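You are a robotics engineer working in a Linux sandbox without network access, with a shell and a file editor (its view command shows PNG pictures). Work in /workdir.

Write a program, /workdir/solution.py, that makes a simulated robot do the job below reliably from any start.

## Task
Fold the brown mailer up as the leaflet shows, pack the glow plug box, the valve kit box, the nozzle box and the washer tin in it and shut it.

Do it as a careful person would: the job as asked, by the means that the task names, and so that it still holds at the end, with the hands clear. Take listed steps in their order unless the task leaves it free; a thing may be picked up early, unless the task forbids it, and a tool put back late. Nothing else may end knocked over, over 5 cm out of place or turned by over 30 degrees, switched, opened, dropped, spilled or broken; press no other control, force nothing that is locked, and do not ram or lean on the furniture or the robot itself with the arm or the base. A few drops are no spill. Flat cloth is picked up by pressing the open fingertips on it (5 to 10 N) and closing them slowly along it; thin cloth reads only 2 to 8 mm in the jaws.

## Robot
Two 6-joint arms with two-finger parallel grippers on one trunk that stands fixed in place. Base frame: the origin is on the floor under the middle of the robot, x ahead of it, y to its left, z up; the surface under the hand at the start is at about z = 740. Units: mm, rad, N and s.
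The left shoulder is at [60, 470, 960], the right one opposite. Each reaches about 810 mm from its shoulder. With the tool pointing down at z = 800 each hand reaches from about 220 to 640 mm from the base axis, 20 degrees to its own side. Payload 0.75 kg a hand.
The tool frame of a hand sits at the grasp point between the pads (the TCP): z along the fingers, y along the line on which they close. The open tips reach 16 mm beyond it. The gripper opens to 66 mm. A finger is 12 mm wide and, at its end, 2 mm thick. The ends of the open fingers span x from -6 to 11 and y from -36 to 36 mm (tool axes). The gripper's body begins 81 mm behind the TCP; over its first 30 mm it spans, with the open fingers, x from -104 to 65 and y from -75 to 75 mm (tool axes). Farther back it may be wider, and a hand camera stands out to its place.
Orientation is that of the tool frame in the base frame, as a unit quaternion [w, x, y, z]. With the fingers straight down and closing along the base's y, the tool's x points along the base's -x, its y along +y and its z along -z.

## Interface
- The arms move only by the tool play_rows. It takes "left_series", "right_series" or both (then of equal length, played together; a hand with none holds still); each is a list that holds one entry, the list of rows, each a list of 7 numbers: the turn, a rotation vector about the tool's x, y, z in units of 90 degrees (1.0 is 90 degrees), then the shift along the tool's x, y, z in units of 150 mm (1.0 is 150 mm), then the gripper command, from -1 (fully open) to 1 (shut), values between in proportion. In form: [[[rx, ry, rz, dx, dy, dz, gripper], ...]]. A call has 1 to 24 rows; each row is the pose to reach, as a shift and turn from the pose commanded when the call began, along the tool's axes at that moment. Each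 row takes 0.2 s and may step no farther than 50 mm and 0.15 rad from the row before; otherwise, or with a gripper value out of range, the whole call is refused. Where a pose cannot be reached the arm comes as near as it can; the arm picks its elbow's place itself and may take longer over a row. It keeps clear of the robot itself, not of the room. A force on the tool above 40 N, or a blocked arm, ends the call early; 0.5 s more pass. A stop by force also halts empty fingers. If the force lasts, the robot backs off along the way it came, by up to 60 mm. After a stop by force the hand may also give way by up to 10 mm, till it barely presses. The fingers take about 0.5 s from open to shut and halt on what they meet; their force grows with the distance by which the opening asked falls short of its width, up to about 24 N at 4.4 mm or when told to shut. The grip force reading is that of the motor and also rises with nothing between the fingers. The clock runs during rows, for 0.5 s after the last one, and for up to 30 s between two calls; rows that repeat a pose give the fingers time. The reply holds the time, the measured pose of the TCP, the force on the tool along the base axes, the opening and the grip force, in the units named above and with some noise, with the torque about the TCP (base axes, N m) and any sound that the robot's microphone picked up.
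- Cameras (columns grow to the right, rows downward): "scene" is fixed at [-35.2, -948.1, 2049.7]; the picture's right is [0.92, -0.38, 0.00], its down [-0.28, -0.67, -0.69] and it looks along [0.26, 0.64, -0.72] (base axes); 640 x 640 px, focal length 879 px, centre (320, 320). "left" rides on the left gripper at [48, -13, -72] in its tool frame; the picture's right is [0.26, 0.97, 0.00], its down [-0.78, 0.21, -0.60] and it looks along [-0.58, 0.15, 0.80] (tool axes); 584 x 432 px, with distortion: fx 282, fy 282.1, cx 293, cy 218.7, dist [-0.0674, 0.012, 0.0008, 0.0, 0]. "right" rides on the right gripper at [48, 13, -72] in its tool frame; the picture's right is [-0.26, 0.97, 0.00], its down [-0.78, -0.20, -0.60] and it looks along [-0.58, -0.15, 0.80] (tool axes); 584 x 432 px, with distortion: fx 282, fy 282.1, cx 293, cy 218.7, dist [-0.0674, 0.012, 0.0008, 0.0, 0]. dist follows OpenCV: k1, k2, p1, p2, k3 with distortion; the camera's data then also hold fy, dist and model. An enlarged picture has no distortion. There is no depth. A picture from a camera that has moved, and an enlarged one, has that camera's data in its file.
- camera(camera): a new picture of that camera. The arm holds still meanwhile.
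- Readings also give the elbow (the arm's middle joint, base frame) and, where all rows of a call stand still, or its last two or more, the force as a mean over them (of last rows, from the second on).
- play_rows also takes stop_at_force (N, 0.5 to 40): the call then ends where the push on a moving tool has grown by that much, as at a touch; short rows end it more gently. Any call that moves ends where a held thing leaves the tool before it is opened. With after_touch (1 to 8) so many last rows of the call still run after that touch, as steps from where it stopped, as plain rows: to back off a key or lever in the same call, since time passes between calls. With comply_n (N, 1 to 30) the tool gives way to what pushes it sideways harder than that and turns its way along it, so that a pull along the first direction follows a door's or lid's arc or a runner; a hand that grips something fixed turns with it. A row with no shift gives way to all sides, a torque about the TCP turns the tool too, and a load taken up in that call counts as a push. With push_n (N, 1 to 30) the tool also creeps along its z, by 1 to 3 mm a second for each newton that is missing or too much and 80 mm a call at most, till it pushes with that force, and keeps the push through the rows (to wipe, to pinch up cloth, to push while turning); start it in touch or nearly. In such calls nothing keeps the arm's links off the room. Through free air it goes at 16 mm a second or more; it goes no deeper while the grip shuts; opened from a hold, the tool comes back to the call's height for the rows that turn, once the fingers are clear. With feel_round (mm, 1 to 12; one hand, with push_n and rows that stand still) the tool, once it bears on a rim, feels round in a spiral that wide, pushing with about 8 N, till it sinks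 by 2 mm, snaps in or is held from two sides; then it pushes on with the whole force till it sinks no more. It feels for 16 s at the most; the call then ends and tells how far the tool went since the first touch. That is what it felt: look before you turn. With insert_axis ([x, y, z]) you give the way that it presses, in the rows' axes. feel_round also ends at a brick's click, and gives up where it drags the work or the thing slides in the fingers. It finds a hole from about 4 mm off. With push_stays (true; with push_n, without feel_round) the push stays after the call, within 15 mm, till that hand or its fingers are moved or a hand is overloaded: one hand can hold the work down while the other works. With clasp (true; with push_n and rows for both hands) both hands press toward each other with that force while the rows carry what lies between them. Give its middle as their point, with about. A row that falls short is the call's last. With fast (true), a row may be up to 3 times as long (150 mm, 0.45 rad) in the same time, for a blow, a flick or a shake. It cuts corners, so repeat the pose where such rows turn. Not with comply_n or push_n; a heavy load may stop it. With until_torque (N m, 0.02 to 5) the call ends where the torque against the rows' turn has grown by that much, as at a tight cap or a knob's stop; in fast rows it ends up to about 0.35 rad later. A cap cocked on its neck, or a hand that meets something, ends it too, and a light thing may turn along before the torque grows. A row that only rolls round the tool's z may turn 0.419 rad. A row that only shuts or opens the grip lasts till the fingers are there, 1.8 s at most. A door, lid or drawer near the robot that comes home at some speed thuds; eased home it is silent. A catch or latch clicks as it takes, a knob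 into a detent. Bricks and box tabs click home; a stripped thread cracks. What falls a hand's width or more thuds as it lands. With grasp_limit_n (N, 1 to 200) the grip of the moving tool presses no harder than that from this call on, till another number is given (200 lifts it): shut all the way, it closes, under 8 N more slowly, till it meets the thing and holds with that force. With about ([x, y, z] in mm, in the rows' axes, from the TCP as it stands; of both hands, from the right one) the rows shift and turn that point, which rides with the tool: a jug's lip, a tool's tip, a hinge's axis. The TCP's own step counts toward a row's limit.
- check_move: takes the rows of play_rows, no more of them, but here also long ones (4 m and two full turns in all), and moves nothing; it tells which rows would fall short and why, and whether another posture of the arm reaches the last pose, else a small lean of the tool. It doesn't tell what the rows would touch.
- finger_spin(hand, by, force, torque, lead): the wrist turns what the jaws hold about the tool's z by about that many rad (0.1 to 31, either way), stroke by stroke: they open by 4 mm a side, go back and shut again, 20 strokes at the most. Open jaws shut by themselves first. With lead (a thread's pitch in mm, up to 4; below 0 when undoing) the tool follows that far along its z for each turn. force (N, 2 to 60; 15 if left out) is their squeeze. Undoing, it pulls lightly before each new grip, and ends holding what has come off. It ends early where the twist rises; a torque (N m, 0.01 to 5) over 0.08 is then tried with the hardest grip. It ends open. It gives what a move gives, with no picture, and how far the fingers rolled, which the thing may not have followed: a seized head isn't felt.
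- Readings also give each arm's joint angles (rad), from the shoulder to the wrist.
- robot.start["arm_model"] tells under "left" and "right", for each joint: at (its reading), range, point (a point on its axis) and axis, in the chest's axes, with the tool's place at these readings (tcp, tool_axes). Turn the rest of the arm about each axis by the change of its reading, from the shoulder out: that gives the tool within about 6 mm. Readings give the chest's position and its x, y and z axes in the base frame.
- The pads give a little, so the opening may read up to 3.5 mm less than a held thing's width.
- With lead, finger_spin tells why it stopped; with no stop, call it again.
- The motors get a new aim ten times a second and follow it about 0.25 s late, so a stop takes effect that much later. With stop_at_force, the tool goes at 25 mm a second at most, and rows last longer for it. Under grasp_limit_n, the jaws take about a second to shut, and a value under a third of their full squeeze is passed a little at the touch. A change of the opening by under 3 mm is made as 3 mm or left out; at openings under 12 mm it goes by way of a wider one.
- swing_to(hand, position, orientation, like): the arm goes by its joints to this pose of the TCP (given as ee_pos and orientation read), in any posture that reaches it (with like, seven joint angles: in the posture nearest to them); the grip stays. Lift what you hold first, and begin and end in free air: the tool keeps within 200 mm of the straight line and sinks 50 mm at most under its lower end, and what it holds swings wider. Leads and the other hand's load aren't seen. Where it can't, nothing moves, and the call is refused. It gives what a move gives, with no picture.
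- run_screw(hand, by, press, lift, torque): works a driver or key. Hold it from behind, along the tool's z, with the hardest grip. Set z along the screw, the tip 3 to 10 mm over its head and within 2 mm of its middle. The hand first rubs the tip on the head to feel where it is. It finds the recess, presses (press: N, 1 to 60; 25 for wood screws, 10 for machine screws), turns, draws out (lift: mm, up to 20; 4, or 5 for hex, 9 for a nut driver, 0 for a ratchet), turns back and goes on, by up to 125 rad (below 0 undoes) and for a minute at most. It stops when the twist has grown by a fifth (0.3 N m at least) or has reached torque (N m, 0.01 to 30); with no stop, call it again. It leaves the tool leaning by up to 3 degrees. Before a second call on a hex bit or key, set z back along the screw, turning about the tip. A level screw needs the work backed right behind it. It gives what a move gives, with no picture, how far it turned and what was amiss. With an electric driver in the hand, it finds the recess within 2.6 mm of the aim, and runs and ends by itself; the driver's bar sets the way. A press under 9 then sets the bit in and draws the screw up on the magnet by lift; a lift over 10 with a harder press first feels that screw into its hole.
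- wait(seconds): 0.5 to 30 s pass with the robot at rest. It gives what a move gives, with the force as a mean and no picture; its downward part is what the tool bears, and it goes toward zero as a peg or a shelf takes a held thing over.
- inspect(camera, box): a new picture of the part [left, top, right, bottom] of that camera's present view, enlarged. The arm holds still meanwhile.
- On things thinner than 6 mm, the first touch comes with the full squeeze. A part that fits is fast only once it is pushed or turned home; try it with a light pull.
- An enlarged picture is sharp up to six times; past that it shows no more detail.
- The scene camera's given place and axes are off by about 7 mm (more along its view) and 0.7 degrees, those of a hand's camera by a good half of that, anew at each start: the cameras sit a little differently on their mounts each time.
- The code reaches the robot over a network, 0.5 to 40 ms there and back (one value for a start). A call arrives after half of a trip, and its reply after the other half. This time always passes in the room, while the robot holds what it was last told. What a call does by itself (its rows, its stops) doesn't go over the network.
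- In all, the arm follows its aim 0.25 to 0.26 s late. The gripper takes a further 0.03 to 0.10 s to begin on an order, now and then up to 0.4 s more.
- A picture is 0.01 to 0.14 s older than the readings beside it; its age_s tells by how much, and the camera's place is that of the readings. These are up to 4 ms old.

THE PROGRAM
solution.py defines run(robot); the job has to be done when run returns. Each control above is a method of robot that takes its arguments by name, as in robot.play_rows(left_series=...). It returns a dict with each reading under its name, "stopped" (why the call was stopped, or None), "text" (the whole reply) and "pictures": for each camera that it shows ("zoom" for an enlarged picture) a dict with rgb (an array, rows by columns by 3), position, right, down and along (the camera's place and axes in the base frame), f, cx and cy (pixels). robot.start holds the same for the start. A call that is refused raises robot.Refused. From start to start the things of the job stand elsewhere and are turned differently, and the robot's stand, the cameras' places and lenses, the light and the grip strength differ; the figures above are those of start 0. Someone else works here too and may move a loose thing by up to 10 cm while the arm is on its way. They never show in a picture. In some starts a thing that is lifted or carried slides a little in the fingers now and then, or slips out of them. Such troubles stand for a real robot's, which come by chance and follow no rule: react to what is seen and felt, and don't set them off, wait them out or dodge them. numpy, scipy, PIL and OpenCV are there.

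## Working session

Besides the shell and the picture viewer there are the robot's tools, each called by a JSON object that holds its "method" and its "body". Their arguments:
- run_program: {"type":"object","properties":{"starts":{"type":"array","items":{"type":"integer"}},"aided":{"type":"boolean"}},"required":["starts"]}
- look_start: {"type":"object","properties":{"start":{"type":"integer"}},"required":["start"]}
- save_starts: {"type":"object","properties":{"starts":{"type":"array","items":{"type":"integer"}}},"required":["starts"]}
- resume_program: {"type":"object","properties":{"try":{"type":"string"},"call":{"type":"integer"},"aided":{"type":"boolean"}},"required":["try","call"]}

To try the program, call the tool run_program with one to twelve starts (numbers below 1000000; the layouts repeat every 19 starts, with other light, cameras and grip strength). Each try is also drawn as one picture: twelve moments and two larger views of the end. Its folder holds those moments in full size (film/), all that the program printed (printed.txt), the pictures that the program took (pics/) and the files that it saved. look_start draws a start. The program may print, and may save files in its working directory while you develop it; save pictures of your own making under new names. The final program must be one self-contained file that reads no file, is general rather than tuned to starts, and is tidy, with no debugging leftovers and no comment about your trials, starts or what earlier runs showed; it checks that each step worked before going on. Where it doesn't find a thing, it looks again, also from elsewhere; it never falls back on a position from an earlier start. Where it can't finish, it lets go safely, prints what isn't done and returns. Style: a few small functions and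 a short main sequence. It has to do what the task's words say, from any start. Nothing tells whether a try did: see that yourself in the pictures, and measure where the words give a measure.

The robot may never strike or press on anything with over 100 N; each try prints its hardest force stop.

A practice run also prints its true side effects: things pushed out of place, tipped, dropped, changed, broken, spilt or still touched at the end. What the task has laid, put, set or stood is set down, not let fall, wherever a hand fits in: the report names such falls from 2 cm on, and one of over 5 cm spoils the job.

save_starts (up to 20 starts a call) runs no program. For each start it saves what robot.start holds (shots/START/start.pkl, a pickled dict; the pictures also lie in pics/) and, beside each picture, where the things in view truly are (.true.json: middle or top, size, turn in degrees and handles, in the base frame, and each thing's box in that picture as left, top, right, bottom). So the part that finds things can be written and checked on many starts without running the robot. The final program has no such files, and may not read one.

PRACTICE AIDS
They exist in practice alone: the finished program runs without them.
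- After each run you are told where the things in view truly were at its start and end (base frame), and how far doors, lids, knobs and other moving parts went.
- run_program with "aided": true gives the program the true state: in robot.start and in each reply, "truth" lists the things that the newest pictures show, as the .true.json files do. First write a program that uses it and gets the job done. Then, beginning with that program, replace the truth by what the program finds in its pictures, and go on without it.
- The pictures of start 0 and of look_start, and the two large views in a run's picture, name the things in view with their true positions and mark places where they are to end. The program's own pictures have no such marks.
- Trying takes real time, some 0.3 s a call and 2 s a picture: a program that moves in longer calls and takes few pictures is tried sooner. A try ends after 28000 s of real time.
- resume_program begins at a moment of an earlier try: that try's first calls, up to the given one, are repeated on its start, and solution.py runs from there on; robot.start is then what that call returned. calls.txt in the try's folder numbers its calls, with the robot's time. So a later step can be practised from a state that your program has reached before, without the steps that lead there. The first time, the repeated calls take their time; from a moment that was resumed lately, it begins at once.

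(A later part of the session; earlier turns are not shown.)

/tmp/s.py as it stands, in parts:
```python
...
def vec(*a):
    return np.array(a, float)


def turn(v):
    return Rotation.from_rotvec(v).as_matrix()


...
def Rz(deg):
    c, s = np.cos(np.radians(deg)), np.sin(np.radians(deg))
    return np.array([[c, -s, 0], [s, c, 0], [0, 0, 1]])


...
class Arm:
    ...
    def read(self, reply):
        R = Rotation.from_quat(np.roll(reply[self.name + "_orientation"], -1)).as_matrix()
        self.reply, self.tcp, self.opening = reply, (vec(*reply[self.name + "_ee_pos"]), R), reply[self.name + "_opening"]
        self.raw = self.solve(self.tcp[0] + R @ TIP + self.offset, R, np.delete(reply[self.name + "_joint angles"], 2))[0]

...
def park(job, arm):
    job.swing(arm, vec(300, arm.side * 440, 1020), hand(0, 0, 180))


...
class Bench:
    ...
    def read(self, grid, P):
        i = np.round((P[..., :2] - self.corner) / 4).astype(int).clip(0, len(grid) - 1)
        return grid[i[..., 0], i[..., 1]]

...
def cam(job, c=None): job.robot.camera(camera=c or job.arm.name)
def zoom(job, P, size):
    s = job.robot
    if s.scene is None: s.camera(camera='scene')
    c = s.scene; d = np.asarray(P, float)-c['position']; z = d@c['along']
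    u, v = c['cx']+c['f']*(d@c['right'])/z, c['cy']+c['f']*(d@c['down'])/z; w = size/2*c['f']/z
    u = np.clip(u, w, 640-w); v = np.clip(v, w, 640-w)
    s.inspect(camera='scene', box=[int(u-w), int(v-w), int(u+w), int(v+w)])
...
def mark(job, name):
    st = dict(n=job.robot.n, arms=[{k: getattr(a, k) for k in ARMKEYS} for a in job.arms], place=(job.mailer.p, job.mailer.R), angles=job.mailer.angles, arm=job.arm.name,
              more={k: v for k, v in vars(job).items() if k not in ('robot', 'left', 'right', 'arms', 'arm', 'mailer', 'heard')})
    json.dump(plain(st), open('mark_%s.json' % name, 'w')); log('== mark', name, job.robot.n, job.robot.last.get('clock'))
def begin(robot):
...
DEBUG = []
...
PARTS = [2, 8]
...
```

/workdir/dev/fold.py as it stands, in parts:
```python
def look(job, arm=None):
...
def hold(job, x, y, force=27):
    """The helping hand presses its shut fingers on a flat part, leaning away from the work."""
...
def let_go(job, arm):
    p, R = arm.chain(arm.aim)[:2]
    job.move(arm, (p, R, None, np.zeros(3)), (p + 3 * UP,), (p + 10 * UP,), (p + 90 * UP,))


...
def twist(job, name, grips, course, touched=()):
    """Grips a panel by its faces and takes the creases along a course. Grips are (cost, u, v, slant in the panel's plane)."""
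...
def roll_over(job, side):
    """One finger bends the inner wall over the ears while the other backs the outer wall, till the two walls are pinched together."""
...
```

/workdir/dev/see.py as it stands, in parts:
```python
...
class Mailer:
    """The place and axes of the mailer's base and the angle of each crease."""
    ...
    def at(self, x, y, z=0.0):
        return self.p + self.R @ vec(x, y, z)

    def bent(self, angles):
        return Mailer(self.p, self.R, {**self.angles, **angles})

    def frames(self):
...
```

```bash
cd /workdir/dev; cat dbg.py mk.sh fk.sh lg.sh l3.sh off.py reh.py m7.py m8.py m9.py m10.py
```

```text
import json, base64, zlib, pickle
np.set_printoptions(precision=1, suppress=True, linewidth=200)
def log(*a):
    with open('log.txt', 'a') as f: print(*a, file=f)
ABBR = lambda n: ''.join(w[0] for w in n.replace('brown mailer ', '').split()).upper()
JOBS = [None]
class Spy:
    def __init__(s, robot, n): s.robot, s.n, s.start, s.Refused, s.T, s.scene, s.line = robot, n, robot.start, robot.Refused, {}, None, ''
    def __getattr__(s, name):
        def call(**k):
            try: r = getattr(s.robot, name)(**k)
            except s.Refused as e:
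                log('  REFUSED', name, e); raise
            s.n += 1; s.last = r
            if 'scene' in r.get('pictures', {}): s.scene = r['pictures']['scene']
            extra = [l for l in r['text'].split('\n') if l and not l.startswith(('left_', 'right_', 'chest', 'clock', 'left joints', 'right joints', 'stops so'))]
            if (extra or r['stopped']) and name not in ('camera', 'inspect'): log('  TXT', s.n, r.get('clock'), extra, r['stopped'])
            if r.get('truth'):
                T = {t['name']: t for t in r['truth']}; s.T.update(T); b = T.get('brown mailer')
                line = ' '.join('%s=%.0f' % (ABBR(n), t['now']) for n, t in sorted(T.items()) if 'now' in t and abs(t['now']) > .5) + ' ' + str(b and (*b['centre'], b['yaw']+90, b['tilt']))
                new = {ABBR(n): t['now'] for n, t in s.T.items() if 'now' in t}; old = s.line or {}
                if b: new.update(x=b['centre'][0], y=b['centre'][1], z=b['centre'][2], yaw=b['yaw']+90, tilt=b['tilt'])
                ch = {k: v for k, v in new.items() if abs(v - old.get(k, 0)) > (2.5 if v > 20 else 1.5)}
                if ch: log('   #%d' % s.n, ' '.join('%s=%.0f' % kv for kv in ch.items()))
                s.line = {**old, **ch}
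            return r
        return call
def cam(job, c=None): job.robot.camera(camera=c or job.arm.name)
def zoom(job, P, size):
    s = job.robot
    if s.scene is None: s.camera(camera='scene')
    c = s.scene; d = np.asarray(P, float)-c['position']; z = d@c['along']
    u, v = c['cx']+c['f']*(d@c['right'])/z, c['cy']+c['f']*(d@c['down'])/z; w = size/2*c['f']/z
    u = np.clip(u, w, 640-w); v = np.clip(v, w, 640-w)
    s.inspect(camera='scene', box=[int(u-w), int(v-w), int(u+w), int(v+w)])
def show(job, tag='', arm=None):
    arm = arm or job.arm; m = job.mailer; p, R = arm.pose; pa, Ra = arm.chain(arm.aim)[:2]; r = arm.reply; h = R[:, 1]*arm.opening/2
    log(tag, r['clock'], 'tips', m.R.T@(p+h-m.at(0, 0)), m.R.T@(p-h-m.at(0, 0)), 'err', m.R.T@(p-pa), 'F', m.R.T@np.array(r.get(arm.name+'_mean force', r[arm.name+'_wrist_force'])), 'T', m.R.T@np.array(r[arm.name+'_torque'])*10, 'op', arm.opening, r[arm.name+'_finger_force'])
def overlay(view, m, tag):
    im = np.ascontiguousarray(view.picture['rgb'][..., ::-1]); im = (255*(im/255.)**.8).astype('u1')
    idx, ok = view.matched
    for (u, v), o in zip(view.project(m.rim(view.p)[0][idx]), ok): cv2.circle(im, (int(u*16), int(v*16)), 14, (255, 255, 0) if o else (0, 0, 255), -1, cv2.LINE_AA, 4)
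    cv2.imwrite('ov_%s.jpg' % tag, im)
def plain(o):
    if isinstance(o, Bench): return {'B': base64.b64encode(zlib.compress(pickle.dumps({k: np.round(v).astype('i2') if np.ndim(v) == 2 else v for k, v in vars(o).items()}))).decode()}
    if isinstance(o, np.ndarray): return {'@': o.tolist()}
    if isinstance(o, tuple): return {'()': [plain(x) for x in o]}
    if isinstance(o, list): return [plain(x) for x in o]
    if isinstance(o, dict): return {k: plain(v) for k, v in o.items()}
    return o.item() if isinstance(o, np.generic) else o
def unplain(o):
    if isinstance(o, list): return [unplain(x) for x in o]
    if not isinstance(o, dict): return o
    if 'B' in o:
        b = Bench.__new__(Bench); vars(b).update(pickle.loads(zlib.decompress(base64.b64decode(o['B'])))); return b
    return np.array(o['@']) if '@' in o else tuple(unplain(x) for x in o['()']) if '()' in o else {k: unplain(v) for k, v in o.items()}
ARMKEYS = 'offset q0 limits points axes R0 p0 zero lean load cmd aim gap mount lens wrist links'.split()
def mark(job, name):
    st = dict(n=job.robot.n, arms=[{k: getattr(a, k) for k in ARMKEYS} for a in job.arms], place=(job.mailer.p, job.mailer.R), angles=job.mailer.angles, arm=job.arm.name,
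              more={k: v for k, v in vars(job).items() if k not in ('robot', 'left', 'right', 'arms', 'arm', 'mailer', 'heard')})
    json.dump(plain(st), open('mark_%s.json' % name, 'w')); log('== mark', name, job.robot.n, job.robot.last.get('clock'))
def begin(robot):
    st = unplain(globals().get('STATE'))
    spy = Spy(robot, st['n'] if st else 0); spy.last = robot.start
    if not st:
        JOBS[0] = Job(spy); return JOBS[0]
    job = JOBS[0] = Job.__new__(Job); job.robot, job.heard, job.arms = spy, '', []
    for name, d in zip(('left', 'right'), st['arms']):
        a = Arm.__new__(Arm); a.name, a.side = name, 1 if name == 'left' else -1; a.offset = np.zeros(3); vars(a).update(d)
        if 'links' not in d:
            t, _, _, (_, s, e, _, w, _) = a.chain(np.zeros(6)); u = e-s; a.wrist, a.links = t-w, (np.linalg.norm(u), np.linalg.norm(w-e), np.arctan2(u[0], u[2]))
        a.read(robot.start); job.arms.append(a)
    job.left, job.right = job.arms; job.arm = getattr(job, st['arm']); job.mailer = Mailer(*st['place'], st['angles']); vars(job).update(st['more'])
    return job
TRUE = {'front': 'front wall', 'back': 'back wall', 'lid': 'lid', 'flap': 'tuck flap'}
for s_, w_ in (('L', 'left'), ('R', 'right')):
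    TRUE.update({k+s_: w_+' '+v for k, v in {'front ear': 'front ear', 'back ear': 'back ear', 'wing': 'lid wing', 'outer': 'outer wall', 'top': 'wall top', 'inner': 'inner wall'}.items()})
def truth(job):
    for k, v in TRUE.items():
        t = job.robot.T.get('brown mailer '+v)
        if t: job.mailer.angles[k] = t['now']
DEBUG = []
def dbg(job, tag):
    if tag in DEBUG: show(job, tag)
    if tag+'!' in DEBUG: show(job, tag); cam(job)
PARTS = [2, 8]
QMIN = [0.7]
def T(job, *names): return {n: job.robot.T.get('brown mailer ' + TRUE[n], {}).get('now') for n in names}
FAKE = lambda job: 'ake' in str(type(job.robot.robot))
CLEAR = []
def why(job, arm, w, m, touched):
    c = crowding(job, arm, *w[:3], m, touched); names = ['room', 'floor', 'rival']
    for name, E, t in zip(NAMES, *m.frames()):
        if E[2, 2] < 0.99 or (E @ PANELS[name][1] + t)[2] > TABLE + 12: names += [name] + [name + '/f'] * (name not in touched)
    return '%s=%.1f' % (names[np.argmin(CLEAR)], c) if c > .3 else ''
def explain(job, arm, build, options, touched):
    for o in options:
        ways, ms = build(*o); out = []
        for w, m in zip(ways, ms):
            q, room = arm.solve(*w[:2]); s = strain(q, room); out.append(('%.1f%s' % (s, q) if s > .9 else '') + why(job, arm, w, m, touched))
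        log('  why', o, out)
def draw_bench(job, path='bench.png'):
    b = job.bench; im = np.dstack([np.where(b.clear < 0, b.height * 2, 0), np.where(b.clear > 0, 80 + b.clear / 2, 0), 150 * (b.board > 0) + 100 * (b.support(np.indices(b.clear.shape).transpose(1, 2, 0) * 4 + b.corner) < 0)]).clip(0, 255).astype('u1')
    for i, j in ((job.mailer.rim(UP * 1e5)[0][:, :2] - b.corner) / 4).round().astype(int): im[i, j] = 255
    cv2.imwrite(path, im[::-1, ::-1])
def leaning(job, R):
    z = -job.mailer.R.T @ R[:, 2]; lean, toward = np.degrees(np.arccos(np.clip(z[2], -1, 1))), np.degrees(np.arctan2(z[1], z[0]))
    x = turn(Rz(toward) @ vec(0, -np.radians(lean), 0)) @ job.mailer.R.T @ R[:, 0]
    return int(round(lean)), int(round(toward)), int(round(np.degrees(np.arctan2(x[1], x[0]))))
#!/bin/bash
# mk.sh main.py [run mark]
cd /workdir/dev; cat base.py see.py job.py plan.py $(ls fold.py pack.py 2>/dev/null) dbg.py $1 > /workdir/solution.py
if [ -n "$2" ]; then d=$(ls -d /workdir/runs/$2* | head -1); python3 -c "
import json; s=json.load(open('$d/mark_$3.json')); open('/workdir/solution.py','a').write('\nSTATE = %r\n'%s); print('$(basename $d)', s['n'])"; fi
python3 -m py_compile /workdir/solution.py; rm -rf /workdir/__pycache__
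#!/bin/bash
cd /workdir/dev; python3 fake.py ${1:-0}; sed -E 's/ +/ /g; s/\[ /[/g' /tmp/fk/log.txt | grep -Ev "^(\{|look|go|cal)" | cut -c1-${2:-260}
#!/bin/bash
d=$(ls -d /workdir/runs/${1:-}* | tail -1); sed -E 's/ +/ /g; s/\[ /[/g; s/\.0([ ,)])/\1/g; s/\. / /g' $d/log.txt | cut -c1-${2:-150}
#!/bin/bash
/workdir/dev/lg.sh "$1" ${2:-130} | grep -v -E '^(thread|go|choose| why)' | paste -sd'|' | sed 's/| #[0-9]*/;/g; s/ None|/\n/g' | sed -E "s,tips \[[^]]*\] ,,g; s, T \[[^]]*\] op [0-9. ]*,,g"
# offline: the program's parts with the state of a mark, and a run's pictures as views
import glob, json, pickle, os, sys
D='/workdir/dev/'
exec(''.join(open(D+f).read() for f in ('base.py','see.py','job.py','plan.py','fold.py','pack.py','dbg.py') if os.path.exists(D+f)))
log=print
def load(run, name):
    d=sorted(glob.glob('/workdir/runs/'+run+'*'))[0]; globals()['STATE']=json.load(open(f'{d}/mark_{name}.json'))
    class R: start=pickle.load(open('/workdir/shots/0/start.pkl','rb')); Refused=Exception
    job=begin(R); job.dir=d
    for a in job.arms: a.raw=a.aim-a.zero; a.opening=a.gap
    return job
def shot(job, f, opening=66):
    pic=json.load(open(f[:-4]+'.json')); pic['rgb']=cv2.imread(f)[...,::-1]; view=View(pic)
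    if 'left' in f or 'right' in f:
        arm=job.left if 'left' in f else job.right; R=view.R@arm.mount[1].T
        q=arm.solve(view.p-R@arm.mount[0]+arm.offset,R)[0]+arm.zero; view.p,view.R=arm.eye(q); view.hide_fingers(*arm.chain(q)[:2],opening)
    return view
def files(job, pat='*'): return [f for f in sorted(glob.glob(job.dir+'/pics/'+pat+'.png')) if '/000_' not in f]
exec(open('/workdir/dev/off.py').read())
import copy
COST=[]
def log(*a):
    if not isinstance(a[0],str): return
    if a[0]=='choose': COST.append(a[1])
    elif a[0]=='thread': COST.append(a[1]/2)
    if VERB: print(*a)
VERB=False
def go(job,arm,q): arm.aim=q; arm.raw=q-arm.zero; arm.gap=66
look=zoom=show=cam=dbg=lambda *a,**k:None
def _move(job,arm,*ways,step=30,**k):
    q,arm.gap,arm.load=job.trace(arm,ways,30)[-1]; arm.aim=q; arm.raw=q-arm.zero; arm.opening=max(arm.gap,2.5); return True
Job.move=_move; Job.take=lambda *a:None
def fresh(r,beta,phi=-40,angles={}):
    job=load('053','il'); job.robot.wait=lambda **k:None; job.bench.clear=job.bench.clear*0+300
    job.mailer=Mailer(vec(60,470,740)+Rz(phi)@vec(r,0,0),Rz(phi+beta)).bent(angles)
    a=job.right; go(job,a,a.solve(vec(300,-440,1020),hand(0,0,180))[0]); return job
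def scan(title,f,angles,rs=(330,400,470,540),betas=range(-45,106,15)):
    print(title,'  '.join('%d'%b for b in betas) if title.endswith(':') else '')
    for r in rs:
        out=[]
        for b in betas:
            COST.clear()
            try: f(fresh(r,b,angles=angles)); out.append('%d'%min(9,max(COST)))
            except Failed: out.append('-')
        print(' ',r,''.join(out),end='')
    print()
def run(robot):
    job = begin(robot); L, Rt = job.arms; m = job.mailer
    hold(job, job.mailer.at(0, -160, 3)); show(job, 'hold', Rt); mark(job, 'held')
    e = 'back earL'; S = lambda *rows: dict(zip(('back', e), zip(*rows))); PARTS[0] = 4
    twist(job, e, [(abs(s + 37) / 20, 18, v, s) for s in (-30, -35, -40, -45, -50) for v in (0, -6)], S((0, 56), (25, 56), (50, 50), (70, 40), (92, 30), (44, 30)), ['back', 'wingL'])
    cam(job); mark(job, 'tw1')
    twist(job, e, [(abs(s + 55) / 20, u, v, s) for s in (-45, -50, -55, -60) for u in (24, 30) for v in (2, -3)], S((44, 30), (60, 15), (80, 0), (100, 0), (118, 0), (134, 0), (69, 10)), ['back', 'wingL'])
    cam(job); mark(job, 'tw'); zoom(job, job.mailer.at(30, 30, 40), 450)
def run(robot):
    job = begin(robot); L, Rt = job.arms; m = job.mailer; PARTS[0] = 1
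    let_go(job, Rt); hold(job, job.mailer.at(0, -180, 3))
    sweep(job, 'lid', [(0, (30, 20, -5, -10), (70, 30))], {'back': (58, 152)}, 0.15, ['wingL', 'back', 'flap'], 25); job.mailer.angles.update({'back': 85, 'back earL': 0})
    cam(job, 'scene'); mark(job, 'bw')
    sweep(job, 'front', [(0, (52, 48, 46, 44), 45)], {'front': (34, 150)}, 0.35, dwell=10); job.mailer.angles['front'] = 86
    cam(job, 'scene'); mark(job, 'fw')
    sweep(job, 'front earL', [(0, (42, 38), -16)], {'front earL': (-12, 160)}, 0.5); job.mailer.angles['front earL'] = 88
    cam(job, 'scene'); mark(job, 'fe')
    sweep(job, 'back earL', [(0, (42, 38), 16)], {'back earL': (-12, 160)}, 0.5); job.mailer.angles['back earL'] = 88
    zoom(job, job.mailer.at(0, 30, 40), 400); cam(job, 'scene'); mark(job, 'be')
def run(robot):
    job = begin(robot); L, Rt = job.arms; PARTS[0] = 1; DEBUG[:] = ['peak!']
    job.mailer.angles.update({'front': 80, 'back': 76})
    for rest in (23, 36):
        lever(job, 'innerL', (0, -4, 4)); cam(job); job.mailer.angles['innerL'] = rest
    sweep(job, 'back earL', [(0, (42, 38), 16)], {'back earL': (-12, 160)}, 0.5); job.mailer.angles['back earL'] = 85
    sweep(job, 'front earL', [(0, (42, 38), -16)], {'front earL': (-12, 160)}, 0.5); job.mailer.angles['front earL'] = 85
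    let_go(job, Rt); hold(job, 0, -62)
    mark(job, 'il'); PARTS[0] = 6; DEBUG[:] = ['parts']
    S = lambda *rows: dict(zip(('outerL', 'topL', 'innerL'), zip(*rows)))
    sweep(job, 'innerL', [(0, (44, 42, 44, 44, 44, 42, 40), 0)], S((0, 0, 32), (15, 3, 52), (52, 4, 55), (88, 6, 62), (90, 30, 75), (90, 55, 88), (90, 78, 100)), 1)
    mark(job, 'so')
def run(robot):
    job = begin(robot); L, Rt = job.arms; PARTS[0] = 3; m = job.mailer
    let_go(job, Rt); park(job, Rt)
    drag(job, Mailer(m.at(45, 0), Rz(35) @ m.R, m.angles))
    hold(job, 0, -180); mark(job, 'turned')
    S = lambda *rows: dict(zip(('outerL', 'topL', 'innerL'), zip(*rows)))
    twist(job, 'innerL', [(abs(s) / 40 + abs(v) / 40, 38, v, s) for s in (0, -15, 15, -30, 30) for v in (0, -15, 15)], S((2, 6, 62), (10, 10, 90), (45, 8, 62), (72, 5, 48), (34, 5, 47)))
    look(job); mark(job, 'tws'); PARTS[0] = 6; DEBUG[:] = ['parts']
    roll_over(job, 'L'); cam(job); zoom(job, job.mailer.at(0, 70, 40), 200)
    mark(job, 'so')
```

```bash
cd /workdir/dev; sed -i 's/Mailer(m.at(45, 0), Rz(35) @ m.R, m.angles)/Mailer(m.at(0, 0), Rz(-35) @ m.R, m.angles)/' m10.py; ./mk.sh m10.py 053 il; cat fake.py | head -60; ./fk.sh
```

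```text
053_start0 230
# dry run of solution.py against a kinematic stand-in that draws what the program believes
import sys,pickle,json,numpy as np,os,cv2,traceback
os.makedirs('/tmp/fk',exist_ok=True); os.chdir('/tmp/fk'); open('log.txt','w').close()
ns={}; exec(compile(open('/workdir/solution.py').read(),'/workdir/solution.py','exec'),ns)
from scipy.spatial.transform import Rotation as Rot
class Fake:
    class Refused(Exception): pass
    def __init__(s,n):
        s.start=pickle.load(open(f'/workdir/shots/{n}/start.pkl','rb')); s.things=json.load(open(f'/workdir/shots/{n}/pics/000_scene.true.json'))['things']
        t=[t for t in s.things if t['name']=='brown mailer'][0]; s.place=(*t['centre'][:2],t['yaw']+90)
        s.r={k:v for k,v in s.start.items() if k!='pictures'}; s.A={h:ns['Arm'](h,s.start) for h in ('left','right')}; s.t=0; s.calls=0; s.pics=0; s.trail=[]
        st=ns['unplain'](ns.get('STATE'))
        if st:
            for h,d in zip(('left','right'),st['arms']): s.A[h].raw=d['aim']-d['zero']; s.set(h,*d['cmd']); s.r[h+'_opening']=d['gap']
            s.start.update(s.r)
    def set(s,h,p,R,q=None):
        a=s.A[h]; a.cmd=(p,R); q,m=a.solve(p+R@ns['TIP'],R,a.raw if q is None else q); a.raw=q
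        job=ns['JOBS'][0]
        if job is not None:
            b=getattr(job,h)
            if not hasattr(b,'fix'): pass
        s.r[h+'_joint angles']=np.insert(q,2,0).tolist(); s.r[h+'_ee_pos']=p.tolist(); s.r[h+'_orientation']=np.roll(Rot.from_matrix(R).as_quat(),1).tolist()
    def rep(s):
        job=ns['JOBS'][0]; s.calls+=1; s.r['clock']=round(s.t,1); s.r['text']='clock'; s.r['stopped']=None
        for a in job.arms: p,R=a.chain(a.aim-a.zero)[:2]; p=p-a.offset; s.r[a.name+'_ee_pos']=(p-R@ns['TIP']).tolist(); s.r[a.name+'_orientation']=np.roll(Rot.from_matrix(R).as_quat(),1).tolist(); s.r[a.name+'_joint angles']=np.insert(a.aim-a.zero,2,0).tolist(); s.r[a.name+'_opening']=max(s.r[a.name+'_opening'],2.5)
        return dict(s.r)
    def play_rows(s,left_series=None,right_series=None,**k):
        for h,S in (('left',left_series),('right',right_series)):
            if S is None: continue
            p0,R0=s.A[h].cmd; pp,RR=p0,R0; n=len(S[0])
            for row in S[0]:
                p=p0+R0@np.array(row[3:6])*150; R=R0@Rot.from_rotvec(np.array(row[:3])*np.pi/2).as_matrix()
                assert np.linalg.norm(p-pp)<50 and Rot.from_matrix(RR.T@R).magnitude()<.15,('step',p-pp,Rot.from_matrix(RR.T@R).magnitude())
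                pp,RR=p,R; s.r[h+'_opening']=33*(1-row[6])
            s.set(h,p,R)
        s.t+=.5+.2*n; return s.rep()
    def swing_to(s,hand,position,orientation,like=None):
        s.set(hand,np.array(position),Rot.from_quat(np.roll(orientation,-1)).as_matrix(),np.delete(like,2)); s.t+=2; return s.rep()
    def wait(s,seconds): s.t+=seconds; return s.rep()
    def camera(s,camera):
        job=ns['JOBS'][0]; pic=dict(s.start['pictures'][camera]); s.pics+=1
        if camera!='scene':
            a=getattr(job,camera); p,R=a.chain(a.raw)[:2]; p,R=p-a.offset+R@a.mount[0],R@a.mount[1]; pic.update(position=p.tolist(),right=R[:,0],down=R[:,1],along=R[:,2])
            m=job.mailer if any(job.mailer.angles.values()) or ns.get('STATE') or np.linalg.norm(job.mailer.p[:2]-s.place[:2])>30 else ns['Mailer'](np.r_[s.place[:2],740],ns['Rz'](s.place[2]))
            v=ns['View'](pic,a.eye(a.q) if ns.get('STATE') or m is job.mailer else None); im=np.zeros_like(pic['rgb']); im[:]=(85,125,95); polys=[]
            for R,t,(_,_,_,o) in zip(*m.frames(),ns['PANELS'].values()):
                o=np.concatenate([np.linspace(a,b,8,endpoint=False) for a,b in zip(o,np.roll(o,-1,0))])
                z=1.5+1.5*np.sign(((v.p-t)@R)[2]-1.5); P=np.c_[o,np.full(len(o),z)]@R.T+t; polys.append((P[:,2].max()>746,-np.linalg.norm(P.mean(0)-v.p),v.project(P),.6+.4*abs(R[:,2]@[.3,.4,.87])))
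            for _,_,uv,k in sorted(polys,key=lambda p:p[:2]): cv2.fillPoly(im,[(uv.clip(-2000,2000)*16).astype('i4')],(205*k,165*k,120*k),cv2.LINE_AA,4)
            pic['rgb']=im
        return dict(clock=s.t,text='',stopped=None,pictures={camera:pic})
    def inspect(s,camera,box): return dict(clock=s.t,text='',stopped=None,pictures={'zoom':s.start['pictures'][camera]})
for n in sys.argv[1:]:
    ns['JOBS'][0]=None; ns['fit_lens']=lambda *a:None; f=Fake(int(n))
    try: ns['run'](f); print('ok',n,f.calls,'calls',f.pics,'pics',round(f.t),'s')
    except Exception as e: print(n,'FAILED',repr(e),[(f.name,f.lineno) for f in traceback.extract_tb(e.__traceback__)[1:]])
ok 0 37 calls 8 pics 93 s
choose 0.1 [0, 0, 0, 30, 0]
thread 1.31 [(0.5, 50, -50, -74), (0.7, 40, -50, -59)]
== mark turned 246 40.0
choose 0.64 [38, 0, 15, 1]
gripped 2.5
[10. 10. 90.]
[45. 8. 62.]
[72. 5. 48.]
== mark tws 259 66.89999999999999
choose 1.2 [12, -10, -1]
 79.5 tips [-12. 132. 71.6] [-12. 106. 93.4] err [0. 0. 0.1] F [-0.3 -0.9 1. ] T [0.2 -0.3 -0.1] op 33.969990444234334 0.1
 81.0 tips [-12. 96.3 49.3] [-11.9 59.7 82.2] err [0. 0. 0.1] F [-0.3 -0.9 1. ] T [0.2 -0.3 -0.1] op 49.17404129742617 0.1
 82.5 tips [-12. 94.6 34.4] [-11.9 50.7 66.3] err [0. 0. 0.1] F [-0.3 -0.9 1. ] T [0.2 -0.3 -0.1] op 54.29073015089354 0.1
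 84.0 tips [-11.9 94.6 26.5] [-11.9 52.8 41.7] err [0.1 0. 0.1] F [-0.3 -0.9 1. ] T [0.2 -0.3 -0.1] op 44.391641543468 0.1
 85.5 tips [-11.9 94.5 19.4] [-11.9 66.7 23.3] err [0.1 0. 0.1] F [-0.3 -0.9 1. ] T [0.2 -0.3 -0.1] op 28.07201462299899 0.1
 87.0 tips [-11.9 94.5 16.3] [-11.9 83. 16.3] err [0.1 0. 0. ] F [-0.3 -0.9 1. ] T [0.2 -0.3 -0.1] op 11.5080269820809 0.1
pinch 88.3 tips [-11.8 90. 16.3] [-11.8 87.5 16.3] err [0.1 0. 0. ] F [-0.3 -0.9 1. ] T [0.2 -0.3 -0.1] op 2.5 0.1
down 90.2 tips [-11.7 90. 16.4] [-11.7 87.5 16.4] err [0.1 0. 0. ] F [-0.3 -0.9 1. ] T [0.2 -0.3 -0.1] op 2.5 0.1
== mark so 282 93.19999999999999
```

```bash
cd /workdir; ls runs/053*; ls runs/053*/pics | tail; cat dev/mont.py dev/ov.py
```

```text
calls.txt
film
film.png
log.txt
mark_il.json
mark_so.json
ov_228.jpg
ov_233.jpg
pics
printed.txt
solution.py
293_zoom.json
293_zoom.png
295_zoom.json
295_zoom.png
297_zoom.json
297_zoom.png
299_zoom.json
299_zoom.png
301_zoom.json
301_zoom.png
import sys,glob,cv2,numpy as np,os
# usage: mont.py run_dir|last pattern cols cell [from to]
d=sys.argv[1]
if d=='last': d=sorted(glob.glob('/workdir/runs/*'))[-1]
elif not os.path.isdir(d): d=glob.glob('/workdir/runs/'+d+'*')[0]
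fs=sorted(glob.glob(d+'/pics/'+sys.argv[2]+'.png')); fs=[f for f in fs if '/000_' not in f]
cols=int(sys.argv[3]); cell=int(sys.argv[4])
if len(sys.argv)>5:
    if ',' in sys.argv[5]: fs=[fs[int(i)] for i in sys.argv[5].split(',') if i]
    else: fs=fs[int(sys.argv[5]):(int(sys.argv[6]) if len(sys.argv)>6 else None)]
ims=[]
for f in fs:
    im=cv2.imread(f); s=cell/max(im.shape[:2]); im=cv2.resize(im,None,fx=s,fy=s,interpolation=cv2.INTER_AREA)
    g=float(os.environ.get('GAMMA',0.75)); im=(255*(im/255.)**g).astype('u1')
    o=np.zeros((int(cell*.74)+1 if all("left" in x or "right" in x for x in fs) else cell,cell,3),"u1"); o[:im.shape[0],:im.shape[1]]=im[:cell,:cell]; cv2.putText(o,os.path.basename(f)[:-4],(3,14),0,.45,(0,255,255)); ims.append(o)
while len(ims)%cols: ims.append(ims[0]*0)
cv2.imwrite('/workdir/pics/m.png',np.vstack([np.hstack(ims[i:i+cols]) for i in range(0,len(ims),cols)])); print(len(fs),d)
import sys,glob,cv2,numpy as np
d=sorted(glob.glob('/workdir/runs/'+(sys.argv[1] if sys.argv[1]!='last' else '')+'*'))[-1] if not sys.argv[1].startswith('/') else sys.argv[1]
fs=sorted(glob.glob(d+'/ov_*.jpg')); cols=int(sys.argv[2]); s=float(sys.argv[3])
if len(sys.argv)>4: fs=[fs[int(i)] for i in sys.argv[4].split(',')]
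ims=[cv2.putText(cv2.resize(cv2.imread(f),(int(584*s),int(432*s)),interpolation=cv2.INTER_AREA),f.split('ov_')[1][:-4],(3,14),0,.5,(0,255,255)) for f in fs]
while len(ims)%cols: ims.append(ims[0]*0)
cv2.imwrite('/workdir/pics/m.png',np.vstack([np.hstack(ims[i:i+cols]) for i in range(0,len(ims),cols)])); print(len(fs))
```

{"method": "resume_program", "body": {"try": "053_start0", "call": 230, "aided": true}}

```text
start 0: the program ran to its end; ended at 599 s after 52 calls; force stops 0; side effects: none; picture: runs/054_start0/film.png
truly, at the start (base frame, mm): brown mailer middle [368.0, 226.0, 741.0], turned -86.0 degrees; glow plug box middle [544.0, -130.0, 762.0], turned -83.0 degrees; brown mailer inside top [372.0, 227.0, 743.0], turned -86.0 degrees; valve kit box middle [478.0, -105.0, 761.0], turned -83.0 degrees; nozzle box middle [362.0, -106.0, 762.0], turned -89.0 degrees; washer tin middle [418.0, -182.0, 761.0], turned -86.0 degrees; spares board middle [452.0, -137.0, 746.0], turned -86.0 degrees; blue cloth middle [396.0, -345.0, 758.0], its own corners [[513.0, -305.0, 751.0], [476.0, -386.0, 741.0], [299.0, -335.0, 741.0], [396.0, -254.0, 748.0]], 26% lying open; brown mailer right front ear middle [294.0, 108.0, 741.0], turned to -0.0 degrees (shut 90.0, open 0.0); brown mailer right outer wall middle [376.0, 104.0, 741.0], turned to -0.0 degrees (shut 90.0, open 0.0); brown mailer right wall top middle [378.0, 72.0, 741.0], turned to 0.0 degrees (shut 90.0, open 0.0); brown mailer front wall middle [285.0, 221.0, 741.0], turned to 0.0 degrees (shut 90.0, open 0.0); brown mailer right inner wall middle [380.0, 40.0, 741.0], turned to 0.0 degrees (shut 90.0, open 0.0); brown mailer right back ear middle [456.0, 118.0, 741.0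], turned to 0.0 degrees (shut 90.0, open 0.0); brown mailer back wall middle [451.0, 232.0, 741.0], turned to -0.0 degrees (shut 90.0, open 0.0); brown mailer left front ear middle [279.0, 335.0, 741.0], turned to -0.0 degrees (shut 90.0, open 0.0)
truly, at the end (base frame, mm): brown mailer middle [425.0, 138.0, 742.0], turned -104.0 degrees; glow plug box middle [533.0, -155.0, 762.0], turned -74.0 degrees; brown mailer inside top [429.0, 137.0, 743.0], turned -104.0 degrees; valve kit box middle [464.0, -140.0, 761.0], turned -74.0 degrees; nozzle box middle [349.0, -159.0, 762.0], turned -80.0 degrees; washer tin middle [416.0, -225.0, 761.0], turned -77.0 degrees; brown mailer right front ear middle [340.0, 42.0, 769.0], turned to -0.5 degrees (shut 90.0, open 0.0); brown mailer right outer wall middle [395.0, 19.0, 741.0], turned to -0.0 degrees (shut 90.0, open 0.0); brown mailer left front ear middle [414.0, 235.0, 773.0], turned to 87.4 degrees (shut 90.0, open 0.0); brown mailer right wall top middle [387.0, -12.0, 742.0], turned to 1.1 degrees (shut 90.0, open 0.0); brown mailer right inner wall middle [379.0, -43.0, 743.0], turned to 0.7 degrees (shut 90.0, open 0.0); brown mailer left inner wall middle [470.0, 315.0, 757.0], turned to 32.0 degrees (shut 90.0, open 0.0); brown mailer left wall top middle [463.0, 288.0, 742.0], turned to -0.2 degrees (shut 90.0, open 0.0); brown mailer left lid wing middle [518.0, 221.0, 851.0], turned to 0.7 degrees (shut 90.0, open 0.0); brown mailer left outer wall middle [455.0, 257.0, 742.0], turned to 0.0 degrees (shut 90.0, open 0.0); brown mailer left back ear middle [481.0, 217.0, 772.0], turned to 89.8 degrees (shut 90.0, open 0.0)
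truly, parts that move: brown mailer right front ear turns from 90 (shut) to 0 (open) degrees: -0 at the start, -1.2 to -0 on the way, -0.5 at the end; brown mailer right outer wall turns from 90 (shut) to 0 (open) degrees: -0 at the start, -0 to 2.6 on the way, -0 at the end; brown mailer right wall top turns from 90 (shut) to 0 (open) degrees: 0 at the start, 0 to 5.3 on the way, 1.1 at the end; brown mailer front wall turns from 90 (shut) to 0 (open) degrees: 0 at the start, 0 to 80.8 on the way, 80.8 at the end; brown mailer right inner wall turns from 90 (shut) to 0 (open) degrees: 0 at the start, 0 to 0.7 on the way, 0.7 at the end; brown mailer right back ear turns from 90 (shut) to 0 (open) degrees: 0 at the start, -1 to 0 on the way, -1 at the end; brown mailer back wall turns from 90 (shut) to 0 (open) degrees: -0 at the start, -0 to 81.8 on the way, 81.8 at the end; brown mailer left front ear turns from 90 (shut) to 0 (open) degrees: -0 at the start, -0 to 87.4 on the way, 87.4 at the end
```

```bash
cd /workdir/dev; ./lg.sh "" 170; python3 mont.py last '*' 4 380 0 12
```

```text
 #231 LIW=34 LFE=87 LBE=90 FW=72 BW=74 x=396 y=200 z=741 yaw=4
choose 0.1 [0, 0, 0, 30, 0]
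go [0.1 -0 ] 0.1
look 0.78 63 [-0.1 2.6 -0.7] -0.3 F=68 B=75 FE=87 BE=90 I=35
 #238 x=399
look 0.05 4 [1.3 0 -0.2] 0.1 F=72 B=72 FE=86 BE=90 I=35
thread 1.32 [(0.5, 50, -49, -74), (0.7, 40, -49, -59)]
go [0 0.] 0.0
look 0.17 19 [-1.4 -0.5 -0.3] -0.1 F=72 B=74 FE=87 BE=90 I=35
== mark turned 246 542.4
choose 0.65 [38, 0, 15, 1]
go [0.1 -0 ] 0.1
 #247 z=748 tilt=7
 #248 x=403 z=741 tilt=0
look 0.04 3 [-0 0.2 -0 ] 0 F=71 B=72 FE=86 BE=90 I=35
gripped 0.0
 #253 x=395 y=163 yaw=1
[10 10 90.]
 #254 ROW=3 RWT=5 x=398 z=760 yaw=-1 tilt=8
[45 8 62.]
 #255 x=430 y=125 yaw=-15
[72 5 48.]
 #257 FW=81 ROW=0 RWT=1 x=423 z=741 yaw=-13 tilt=0
look 0.03 2 [0.5 0.7 0 ] -0 F=71 B=72 FE=87 BE=89 O=34 T=5 I=47
== mark tws 259 None
choose 1.02 [12, -10, -1]
go [0.1 -0 ] 0.1
 #260 BW=82
look 0.07 10 [2.4 0.4 0.1] 0.3 F=71 B=70 FE=87 BE=90 O=35 T=4 I=46
 584.1 tips [-12.1 132.2 72.2] [-12.1 105.2 94.7] err [-0.1 -0.2 1 ] F [6.8 3.9 -4.9] T [0.3 0.2 -1.7] op 35.1 0.1
 585.6 tips [-12.8 95 50.6] [-13 58.6 83.4] err [-0.9 -1.1 1.3] F [1.4 1.3 2.9] T [-0.3 1 -0.4] op 49 0.0
 587.2 tips [-12 93.8 34.5] [-11.9 49.6 67.1] err [0 -0.9 0.5] F [6.4 2.9 -5 ] T [-1.1 -0.2 -0.5] op 54.9 0.1
 589.2 tips [-12.6 93.4 26.8] [-12.6 52 41.9] err [-0.6 -1 0.3] F [4.8 1.2 -4.6] T [-0.1 -0.5 -0.1] op 44.1 0.1
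 590.8 tips [-11.1 92.9 20 ] [-11.2 65.4 24 ] err [0.8 -1.5 0.7] F [7.5 1.6 -4.7] T [-0.6 0.6 -0.8] op 27.7 0.0
 592.3 tips [-11.9 94 16.3] [-11.9 82 16.4] err [0 -0.7 0.1] F [0.4 0.9 2.5] T [-0.3 1.1 -0.5] op 12 0.0
pinch 593.6 tips [-12.3 88.5 16.3] [-12.3 88.5 16.3] err [-0.4 -0.3 -0 ] F [0.2 0.9 1.8] T [0.3 -1 -0.1] op 0 18.8
down 595.6 tips [-24.8 87.1 3.9] [-24.8 87.1 3.9] err [-13 -1.7 -12.5] F [0.6 -0.1 3.9] T [-0.1 -0.4 0.5] op 0 19.2
 #279 y=138 yaw=-15
== mark so 282 None
12 /workdir/runs/054_start0
```

View /workdir/pics/m.png

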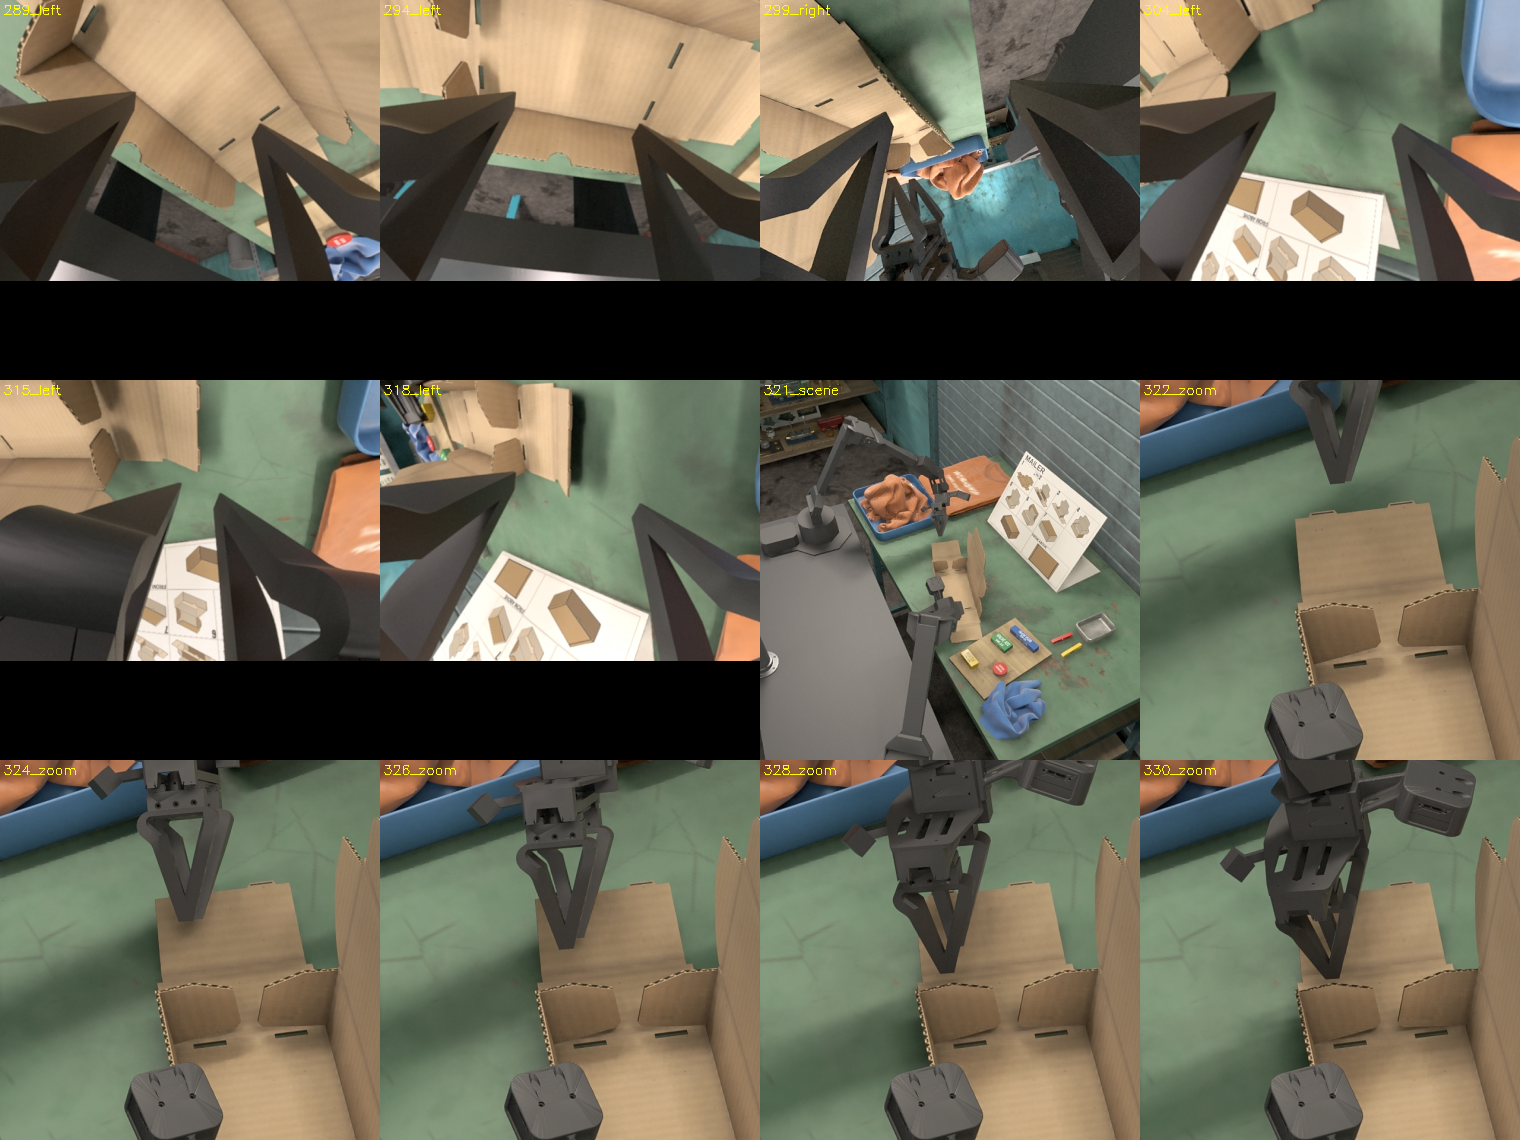

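```bash
cd /workdir/dev; python3 - <<'E'
s=open('see.py').read()
s=s.replace('''    def bent(self, angles):
        return Mailer(self.p, self.R, {**self.angles, **angles})
''','''    def bent(self, changes):
        """The mailer with other angles at some creases, and shifted or turned by the changes dx, dy and turn."""
        angles = {**self.angles, **changes}
        return Mailer(self.p + vec(angles.pop("dx", 0), angles.pop("dy", 0), 0), Rz(angles.pop("turn", 0)) @ self.R, angles)
''')
open('see.py','w').write(s)
E
cat > m10.py <<'E'
def run(robot):
    job = begin(robot); L, Rt = job.arms; PARTS[0] = 1; m = job.mailer
    let_go(job, Rt); park(job, Rt)
    twist(job, 'front', [(abs(s) / 40 + abs(v) / 80, 34, v, s) for s in (0, -15, 15) for v in (0, -30, 30)], {'front': (76, 76, 76), 'turn': (0, -35, -35)})
    cam(job, 'scene')
    hold(job, 0, -180); mark(job, 'turned'); PARTS[0] = 3
    S = lambda *rows: dict(zip(('outerL', 'topL', 'innerL'), zip(*rows)))
    twist(job, 'innerL', [(abs(s) / 40 + abs(v) / 40, 38, v, s) for s in (0, -15, 15, -30, 30) for v in (0, -15, 15)], S((2, 6, 62), (10, 10, 90), (45, 8, 62), (72, 5, 48), (34, 5, 47)))
    look(job); mark(job, 'tws'); PARTS[0] = 6; DEBUG[:] = ['parts']
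    roll_over(job, 'L'); cam(job); zoom(job, job.mailer.at(0, 70, 40), 200)
    mark(job, 'so')
E
./mk.sh m10.py 053 il; ./fk.sh | grep -v tips
```

```text
053_start0 230
ok 0 41 calls 7 pics 99 s
choose 0.47 [34, 0, 0, -1]
gripped 2.5
[76. -35.]
thread 1.28 [(0.4, 63, -70, -15), (0.8, 51, -70, -15)]
== mark turned 250 45.6
choose 0.67 [38, 0, 15, 1]
gripped 2.5
[10. 10. 90.]
[45. 8. 62.]
[72. 5. 48.]
== mark tws 263 72.89999999999998
choose 1.3 [12, -10, -1]
== mark so 285 99.39999999999998
```

{"method": "resume_program", "body": {"try": "053_start0", "call": 230, "aided": true}}

```text
start 0: the program ran to its end; ended at 605 s after 55 calls; force stops 0; side effects: mailer right inner is still touched; picture: runs/055_start0/film.png
truly, at the start (base frame, mm): brown mailer middle [368.0, 226.0, 741.0], turned -86.0 degrees; glow plug box middle [544.0, -130.0, 762.0], turned -83.0 degrees; brown mailer inside top [372.0, 227.0, 743.0], turned -86.0 degrees; valve kit box middle [478.0, -105.0, 761.0], turned -83.0 degrees; nozzle box middle [362.0, -106.0, 762.0], turned -89.0 degrees; washer tin middle [418.0, -182.0, 761.0], turned -86.0 degrees; spares board middle [452.0, -137.0, 746.0], turned -86.0 degrees; blue cloth middle [396.0, -345.0, 758.0], its own corners [[513.0, -305.0, 751.0], [476.0, -386.0, 741.0], [299.0, -335.0, 741.0], [396.0, -254.0, 748.0]], 26% lying open; brown mailer right front ear middle [294.0, 108.0, 741.0], turned to -0.0 degrees (shut 90.0, open 0.0); brown mailer right outer wall middle [376.0, 104.0, 741.0], turned to -0.0 degrees (shut 90.0, open 0.0); brown mailer right wall top middle [378.0, 72.0, 741.0], turned to 0.0 degrees (shut 90.0, open 0.0); brown mailer front wall middle [285.0, 221.0, 741.0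], turned to 0.0 degrees (shut 90.0, open 0.0); brown mailer right inner wall middle [380.0, 40.0, 741.0], turned to 0.0 degrees (shut 90.0, open 0.0); brown mailer right back ear middle [456.0, 118.0, 741.0], turned to 0.0 degrees (shut 90.0, open 0.0); brown mailer back wall middle [451.0, 232.0, 741.0], turned to -0.0 degrees (shut 90.0, open 0.0); brown mailer left front ear middle [279.0, 335.0, 741.0], turned to -0.0 degrees (shut 90.0, open 0.0)
truly, at the end (base frame, mm): brown mailer middle [398.0, 202.0, 742.0], turned -120.0 degrees; glow plug box middle [544.0, -130.0, 762.0], turned -83.0 degrees; brown mailer inside top [402.0, 200.0, 743.0], turned -120.0 degrees; valve kit box middle [478.0, -105.0, 761.0], turned -83.0 degrees; nozzle box middle [362.0, -106.0, 762.0], turned -89.0 degrees; washer tin middle [418.0, -182.0, 761.0], turned -86.0 degrees; brown mailer right inner wall middle [306.0, 40.0, 741.0], turned to 0.4 degrees (shut 90.0, open 0.0); brown mailer right wall top middle [321.0, 68.0, 741.0], turned to -0.2 degrees (shut 90.0, open 0.0); brown mailer left inner wall middle [453.0, 299.0, 812.0], turned to 67.1 degrees (shut 90.0, open 0.0); brown mailer right outer wall middle [337.0, 96.0, 742.0], turned to -0.2 degrees (shut 90.0, open 0.0); brown mailer left front ear middle [411.0, 300.0, 774.0], turned to 87.3 degrees (shut 90.0, open 0.0); brown mailer left wall top middle [463.0, 316.0, 790.0], turned to 20.8 degrees (shut 90.0, open 0.0); brown mailer right back ear middle [395.0, 73.0, 768.0], turned to -0.9 degrees (shut 90.0, open 0.0); brown mailer left outer wall middle [453.0, 299.0, 764.0], turned to 50.5 degrees (shut 90.0, open 0.0); brown mailer right front ear middle [289.0, 133.0, 768.0], turned to -0.8 degrees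 (shut 90.0, open 0.0); brown mailer left back ear middle [476.0, 262.0, 774.0], turned to 86.6 degrees (shut 90.0, open 0.0)
truly, parts that move: brown mailer right front ear turns from 90 (shut) to 0 (open) degrees: -0 at the start, -0.8 to -0 on the way, -0.8 at the end; brown mailer right outer wall turns from 90 (shut) to 0 (open) degrees: -0 at the start, -0.2 to 2.4 on the way, -0.2 at the end; brown mailer right wall top turns from 90 (shut) to 0 (open) degrees: 0 at the start, -0.3 to 0.3 on the way, -0.2 at the end; brown mailer front wall turns from 90 (shut) to 0 (open) degrees: 0 at the start, 0 to 77 on the way, 77 at the end; brown mailer right inner wall turns from 90 (shut) to 0 (open) degrees: 0 at the start, 0 to 0.4 on the way, 0.4 at the end; brown mailer right back ear turns from 90 (shut) to 0 (open) degrees: 0 at the start, -1 to 0 on the way, -0.9 at the end; brown mailer back wall turns from 90 (shut) to 0 (open) degrees: -0 at the start, -0 to 73.7 on the way, 73 at the end; brown mailer left front ear turns from 90 (shut) to 0 (open) degrees: -0 at the start, -0 to 92 on the way, 87.3 at the end
```

```bash
cd /workdir/dev; ./lg.sh "" 170; python3 mont.py last '*' 4 340 3 16
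```

```text
 #231 LIW=34 LFE=87 LBE=90 FW=72 BW=74 x=396 y=200 z=741 yaw=4
choose 0.47 [34, 0, 0, -1]
go [0.1 -0 ] 0.1
look 0.88 73 [0.4 2.1 -0.2] -0.6 F=71 B=71 FE=87 BE=90 I=35
 #239 FW=75
gripped 2.1
 #240 yaw=-30
[76 -35.]
thread 1.33 [(0.5, 50, -49, -104), (0.7, 40, -49, -89)]
go [0 0.] 0.0
look 0.86 166 [3 2.7 -0.5] 1.4 F=72 B=73 FE=90 BE=92 I=33
== mark turned 250 547.3
choose 0.66 [38, 0, 15, 1]
go [0 0.] 0.0
look 0.8 64 [-0.9 -2 -1.6] -0.1 F=74 B=73 FE=92 BE=91 I=36
 #255 LIW=52 LWT=5 LOW=4
 #256 LIW=59
gripped 2.1
 #257 LIW=86 LWT=11 LOW=11
[10 10 90.]
 #258 LIW=70 LWT=8 LOW=35 ROW=2 z=745 tilt=2
[45 8 62.]
 #259 LIW=51 LWT=4 LOW=69 ROW=1
[72 5 48.]
 #261 LIW=43 LWT=1 LOW=35 z=742 tilt=0
look 0.79 55 [-0 0.7 -0.1] -0.2 F=75 B=72 FE=91 BE=92 O=35 T=5 I=47
== mark tws 263 None
choose 1.02 [12, -10, -1]
go [0.1 -0 ] 0.1
look 0.74 111 [-0.2 -0.1 -0.1] -0.1 F=75 B=73 FE=90 BE=90 O=35 T=1 I=43
 #268 LIW=56 LWT=4 LOW=62
 590 tips [-12.9 133.6 71.1] [-12.8 107.2 93.4] err [-0.8 1.5 -0.2] F [6.8 4.6 -4.6] T [0.2 0.3 -1.8] op 34.6 0.0
 #270 LIW=67 LWT=6 LOW=86
 591.5 tips [-11.7 98.9 51 ] [-11.7 62.3 83.6] err [0.3 2.6 1.6] F [0.8 2.4 4.9] T [-0.1 1.2 -0.5] op 49 0.6
 #272 LIW=82 LFE=92 LWT=10 LOW=91
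 593 tips [-11.8 95.1 36.6] [-11.6 52.4 67.7] err [0.3 1.1 1.9] F [6 3.8 -3.1] T [-1.8 0.1 -0.5] op 52.8 0.0
 #274 LIW=113
 595.1 tips [-11.2 95 28.7] [-11.1 53.2 43.9] err [0.8 0.4 2.2] F [5.4 1.2 -2.4] T [0 -0.8 0.5] op 44.5 0.1
 #276 LIW=122 LWT=22
 596.8 tips [-10.4 94.6 28 ] [-10.2 64.5 32.4] err [1.6 -1.1 8.9] F [-1.9 0.5 8.5] T [0.1 3.5 1.2] op 30.4 14.5
 #278 LIW=118 LWT=35 x=399
 598.4 tips [-10 95 27.5] [-9.8 69.5 27.9] err [2 -6.5 11.4] F [-7.6 -2.9 25.7] T [-4 6.6 2.2] op 25.5 22.4
 #280 LIW=115 LWT=38
pinch 599.7 tips [-9.9 95.2 27.3] [-9.8 69.7 27.5] err [2 -6.3 11.1] F [-10.8 -3.2 23.2] T [-1.5 4.9 2.1] op 25.5 22.7
 #281 LWT=43
down 602.1 tips [-9.7 94.9 25.5] [-9.8 71.9 25.6] err [2 -5.4 9.2] F [-8.2 -2.3 34.7] T [-1.4 4.6 1.3] op 23 21.2
 #282 LIW=112 LFE=89 LWT=40
 #283 LIW=67 LWT=21 LOW=50 LBE=87
== mark so 285 None
11 /workdir/runs/055_start0
```

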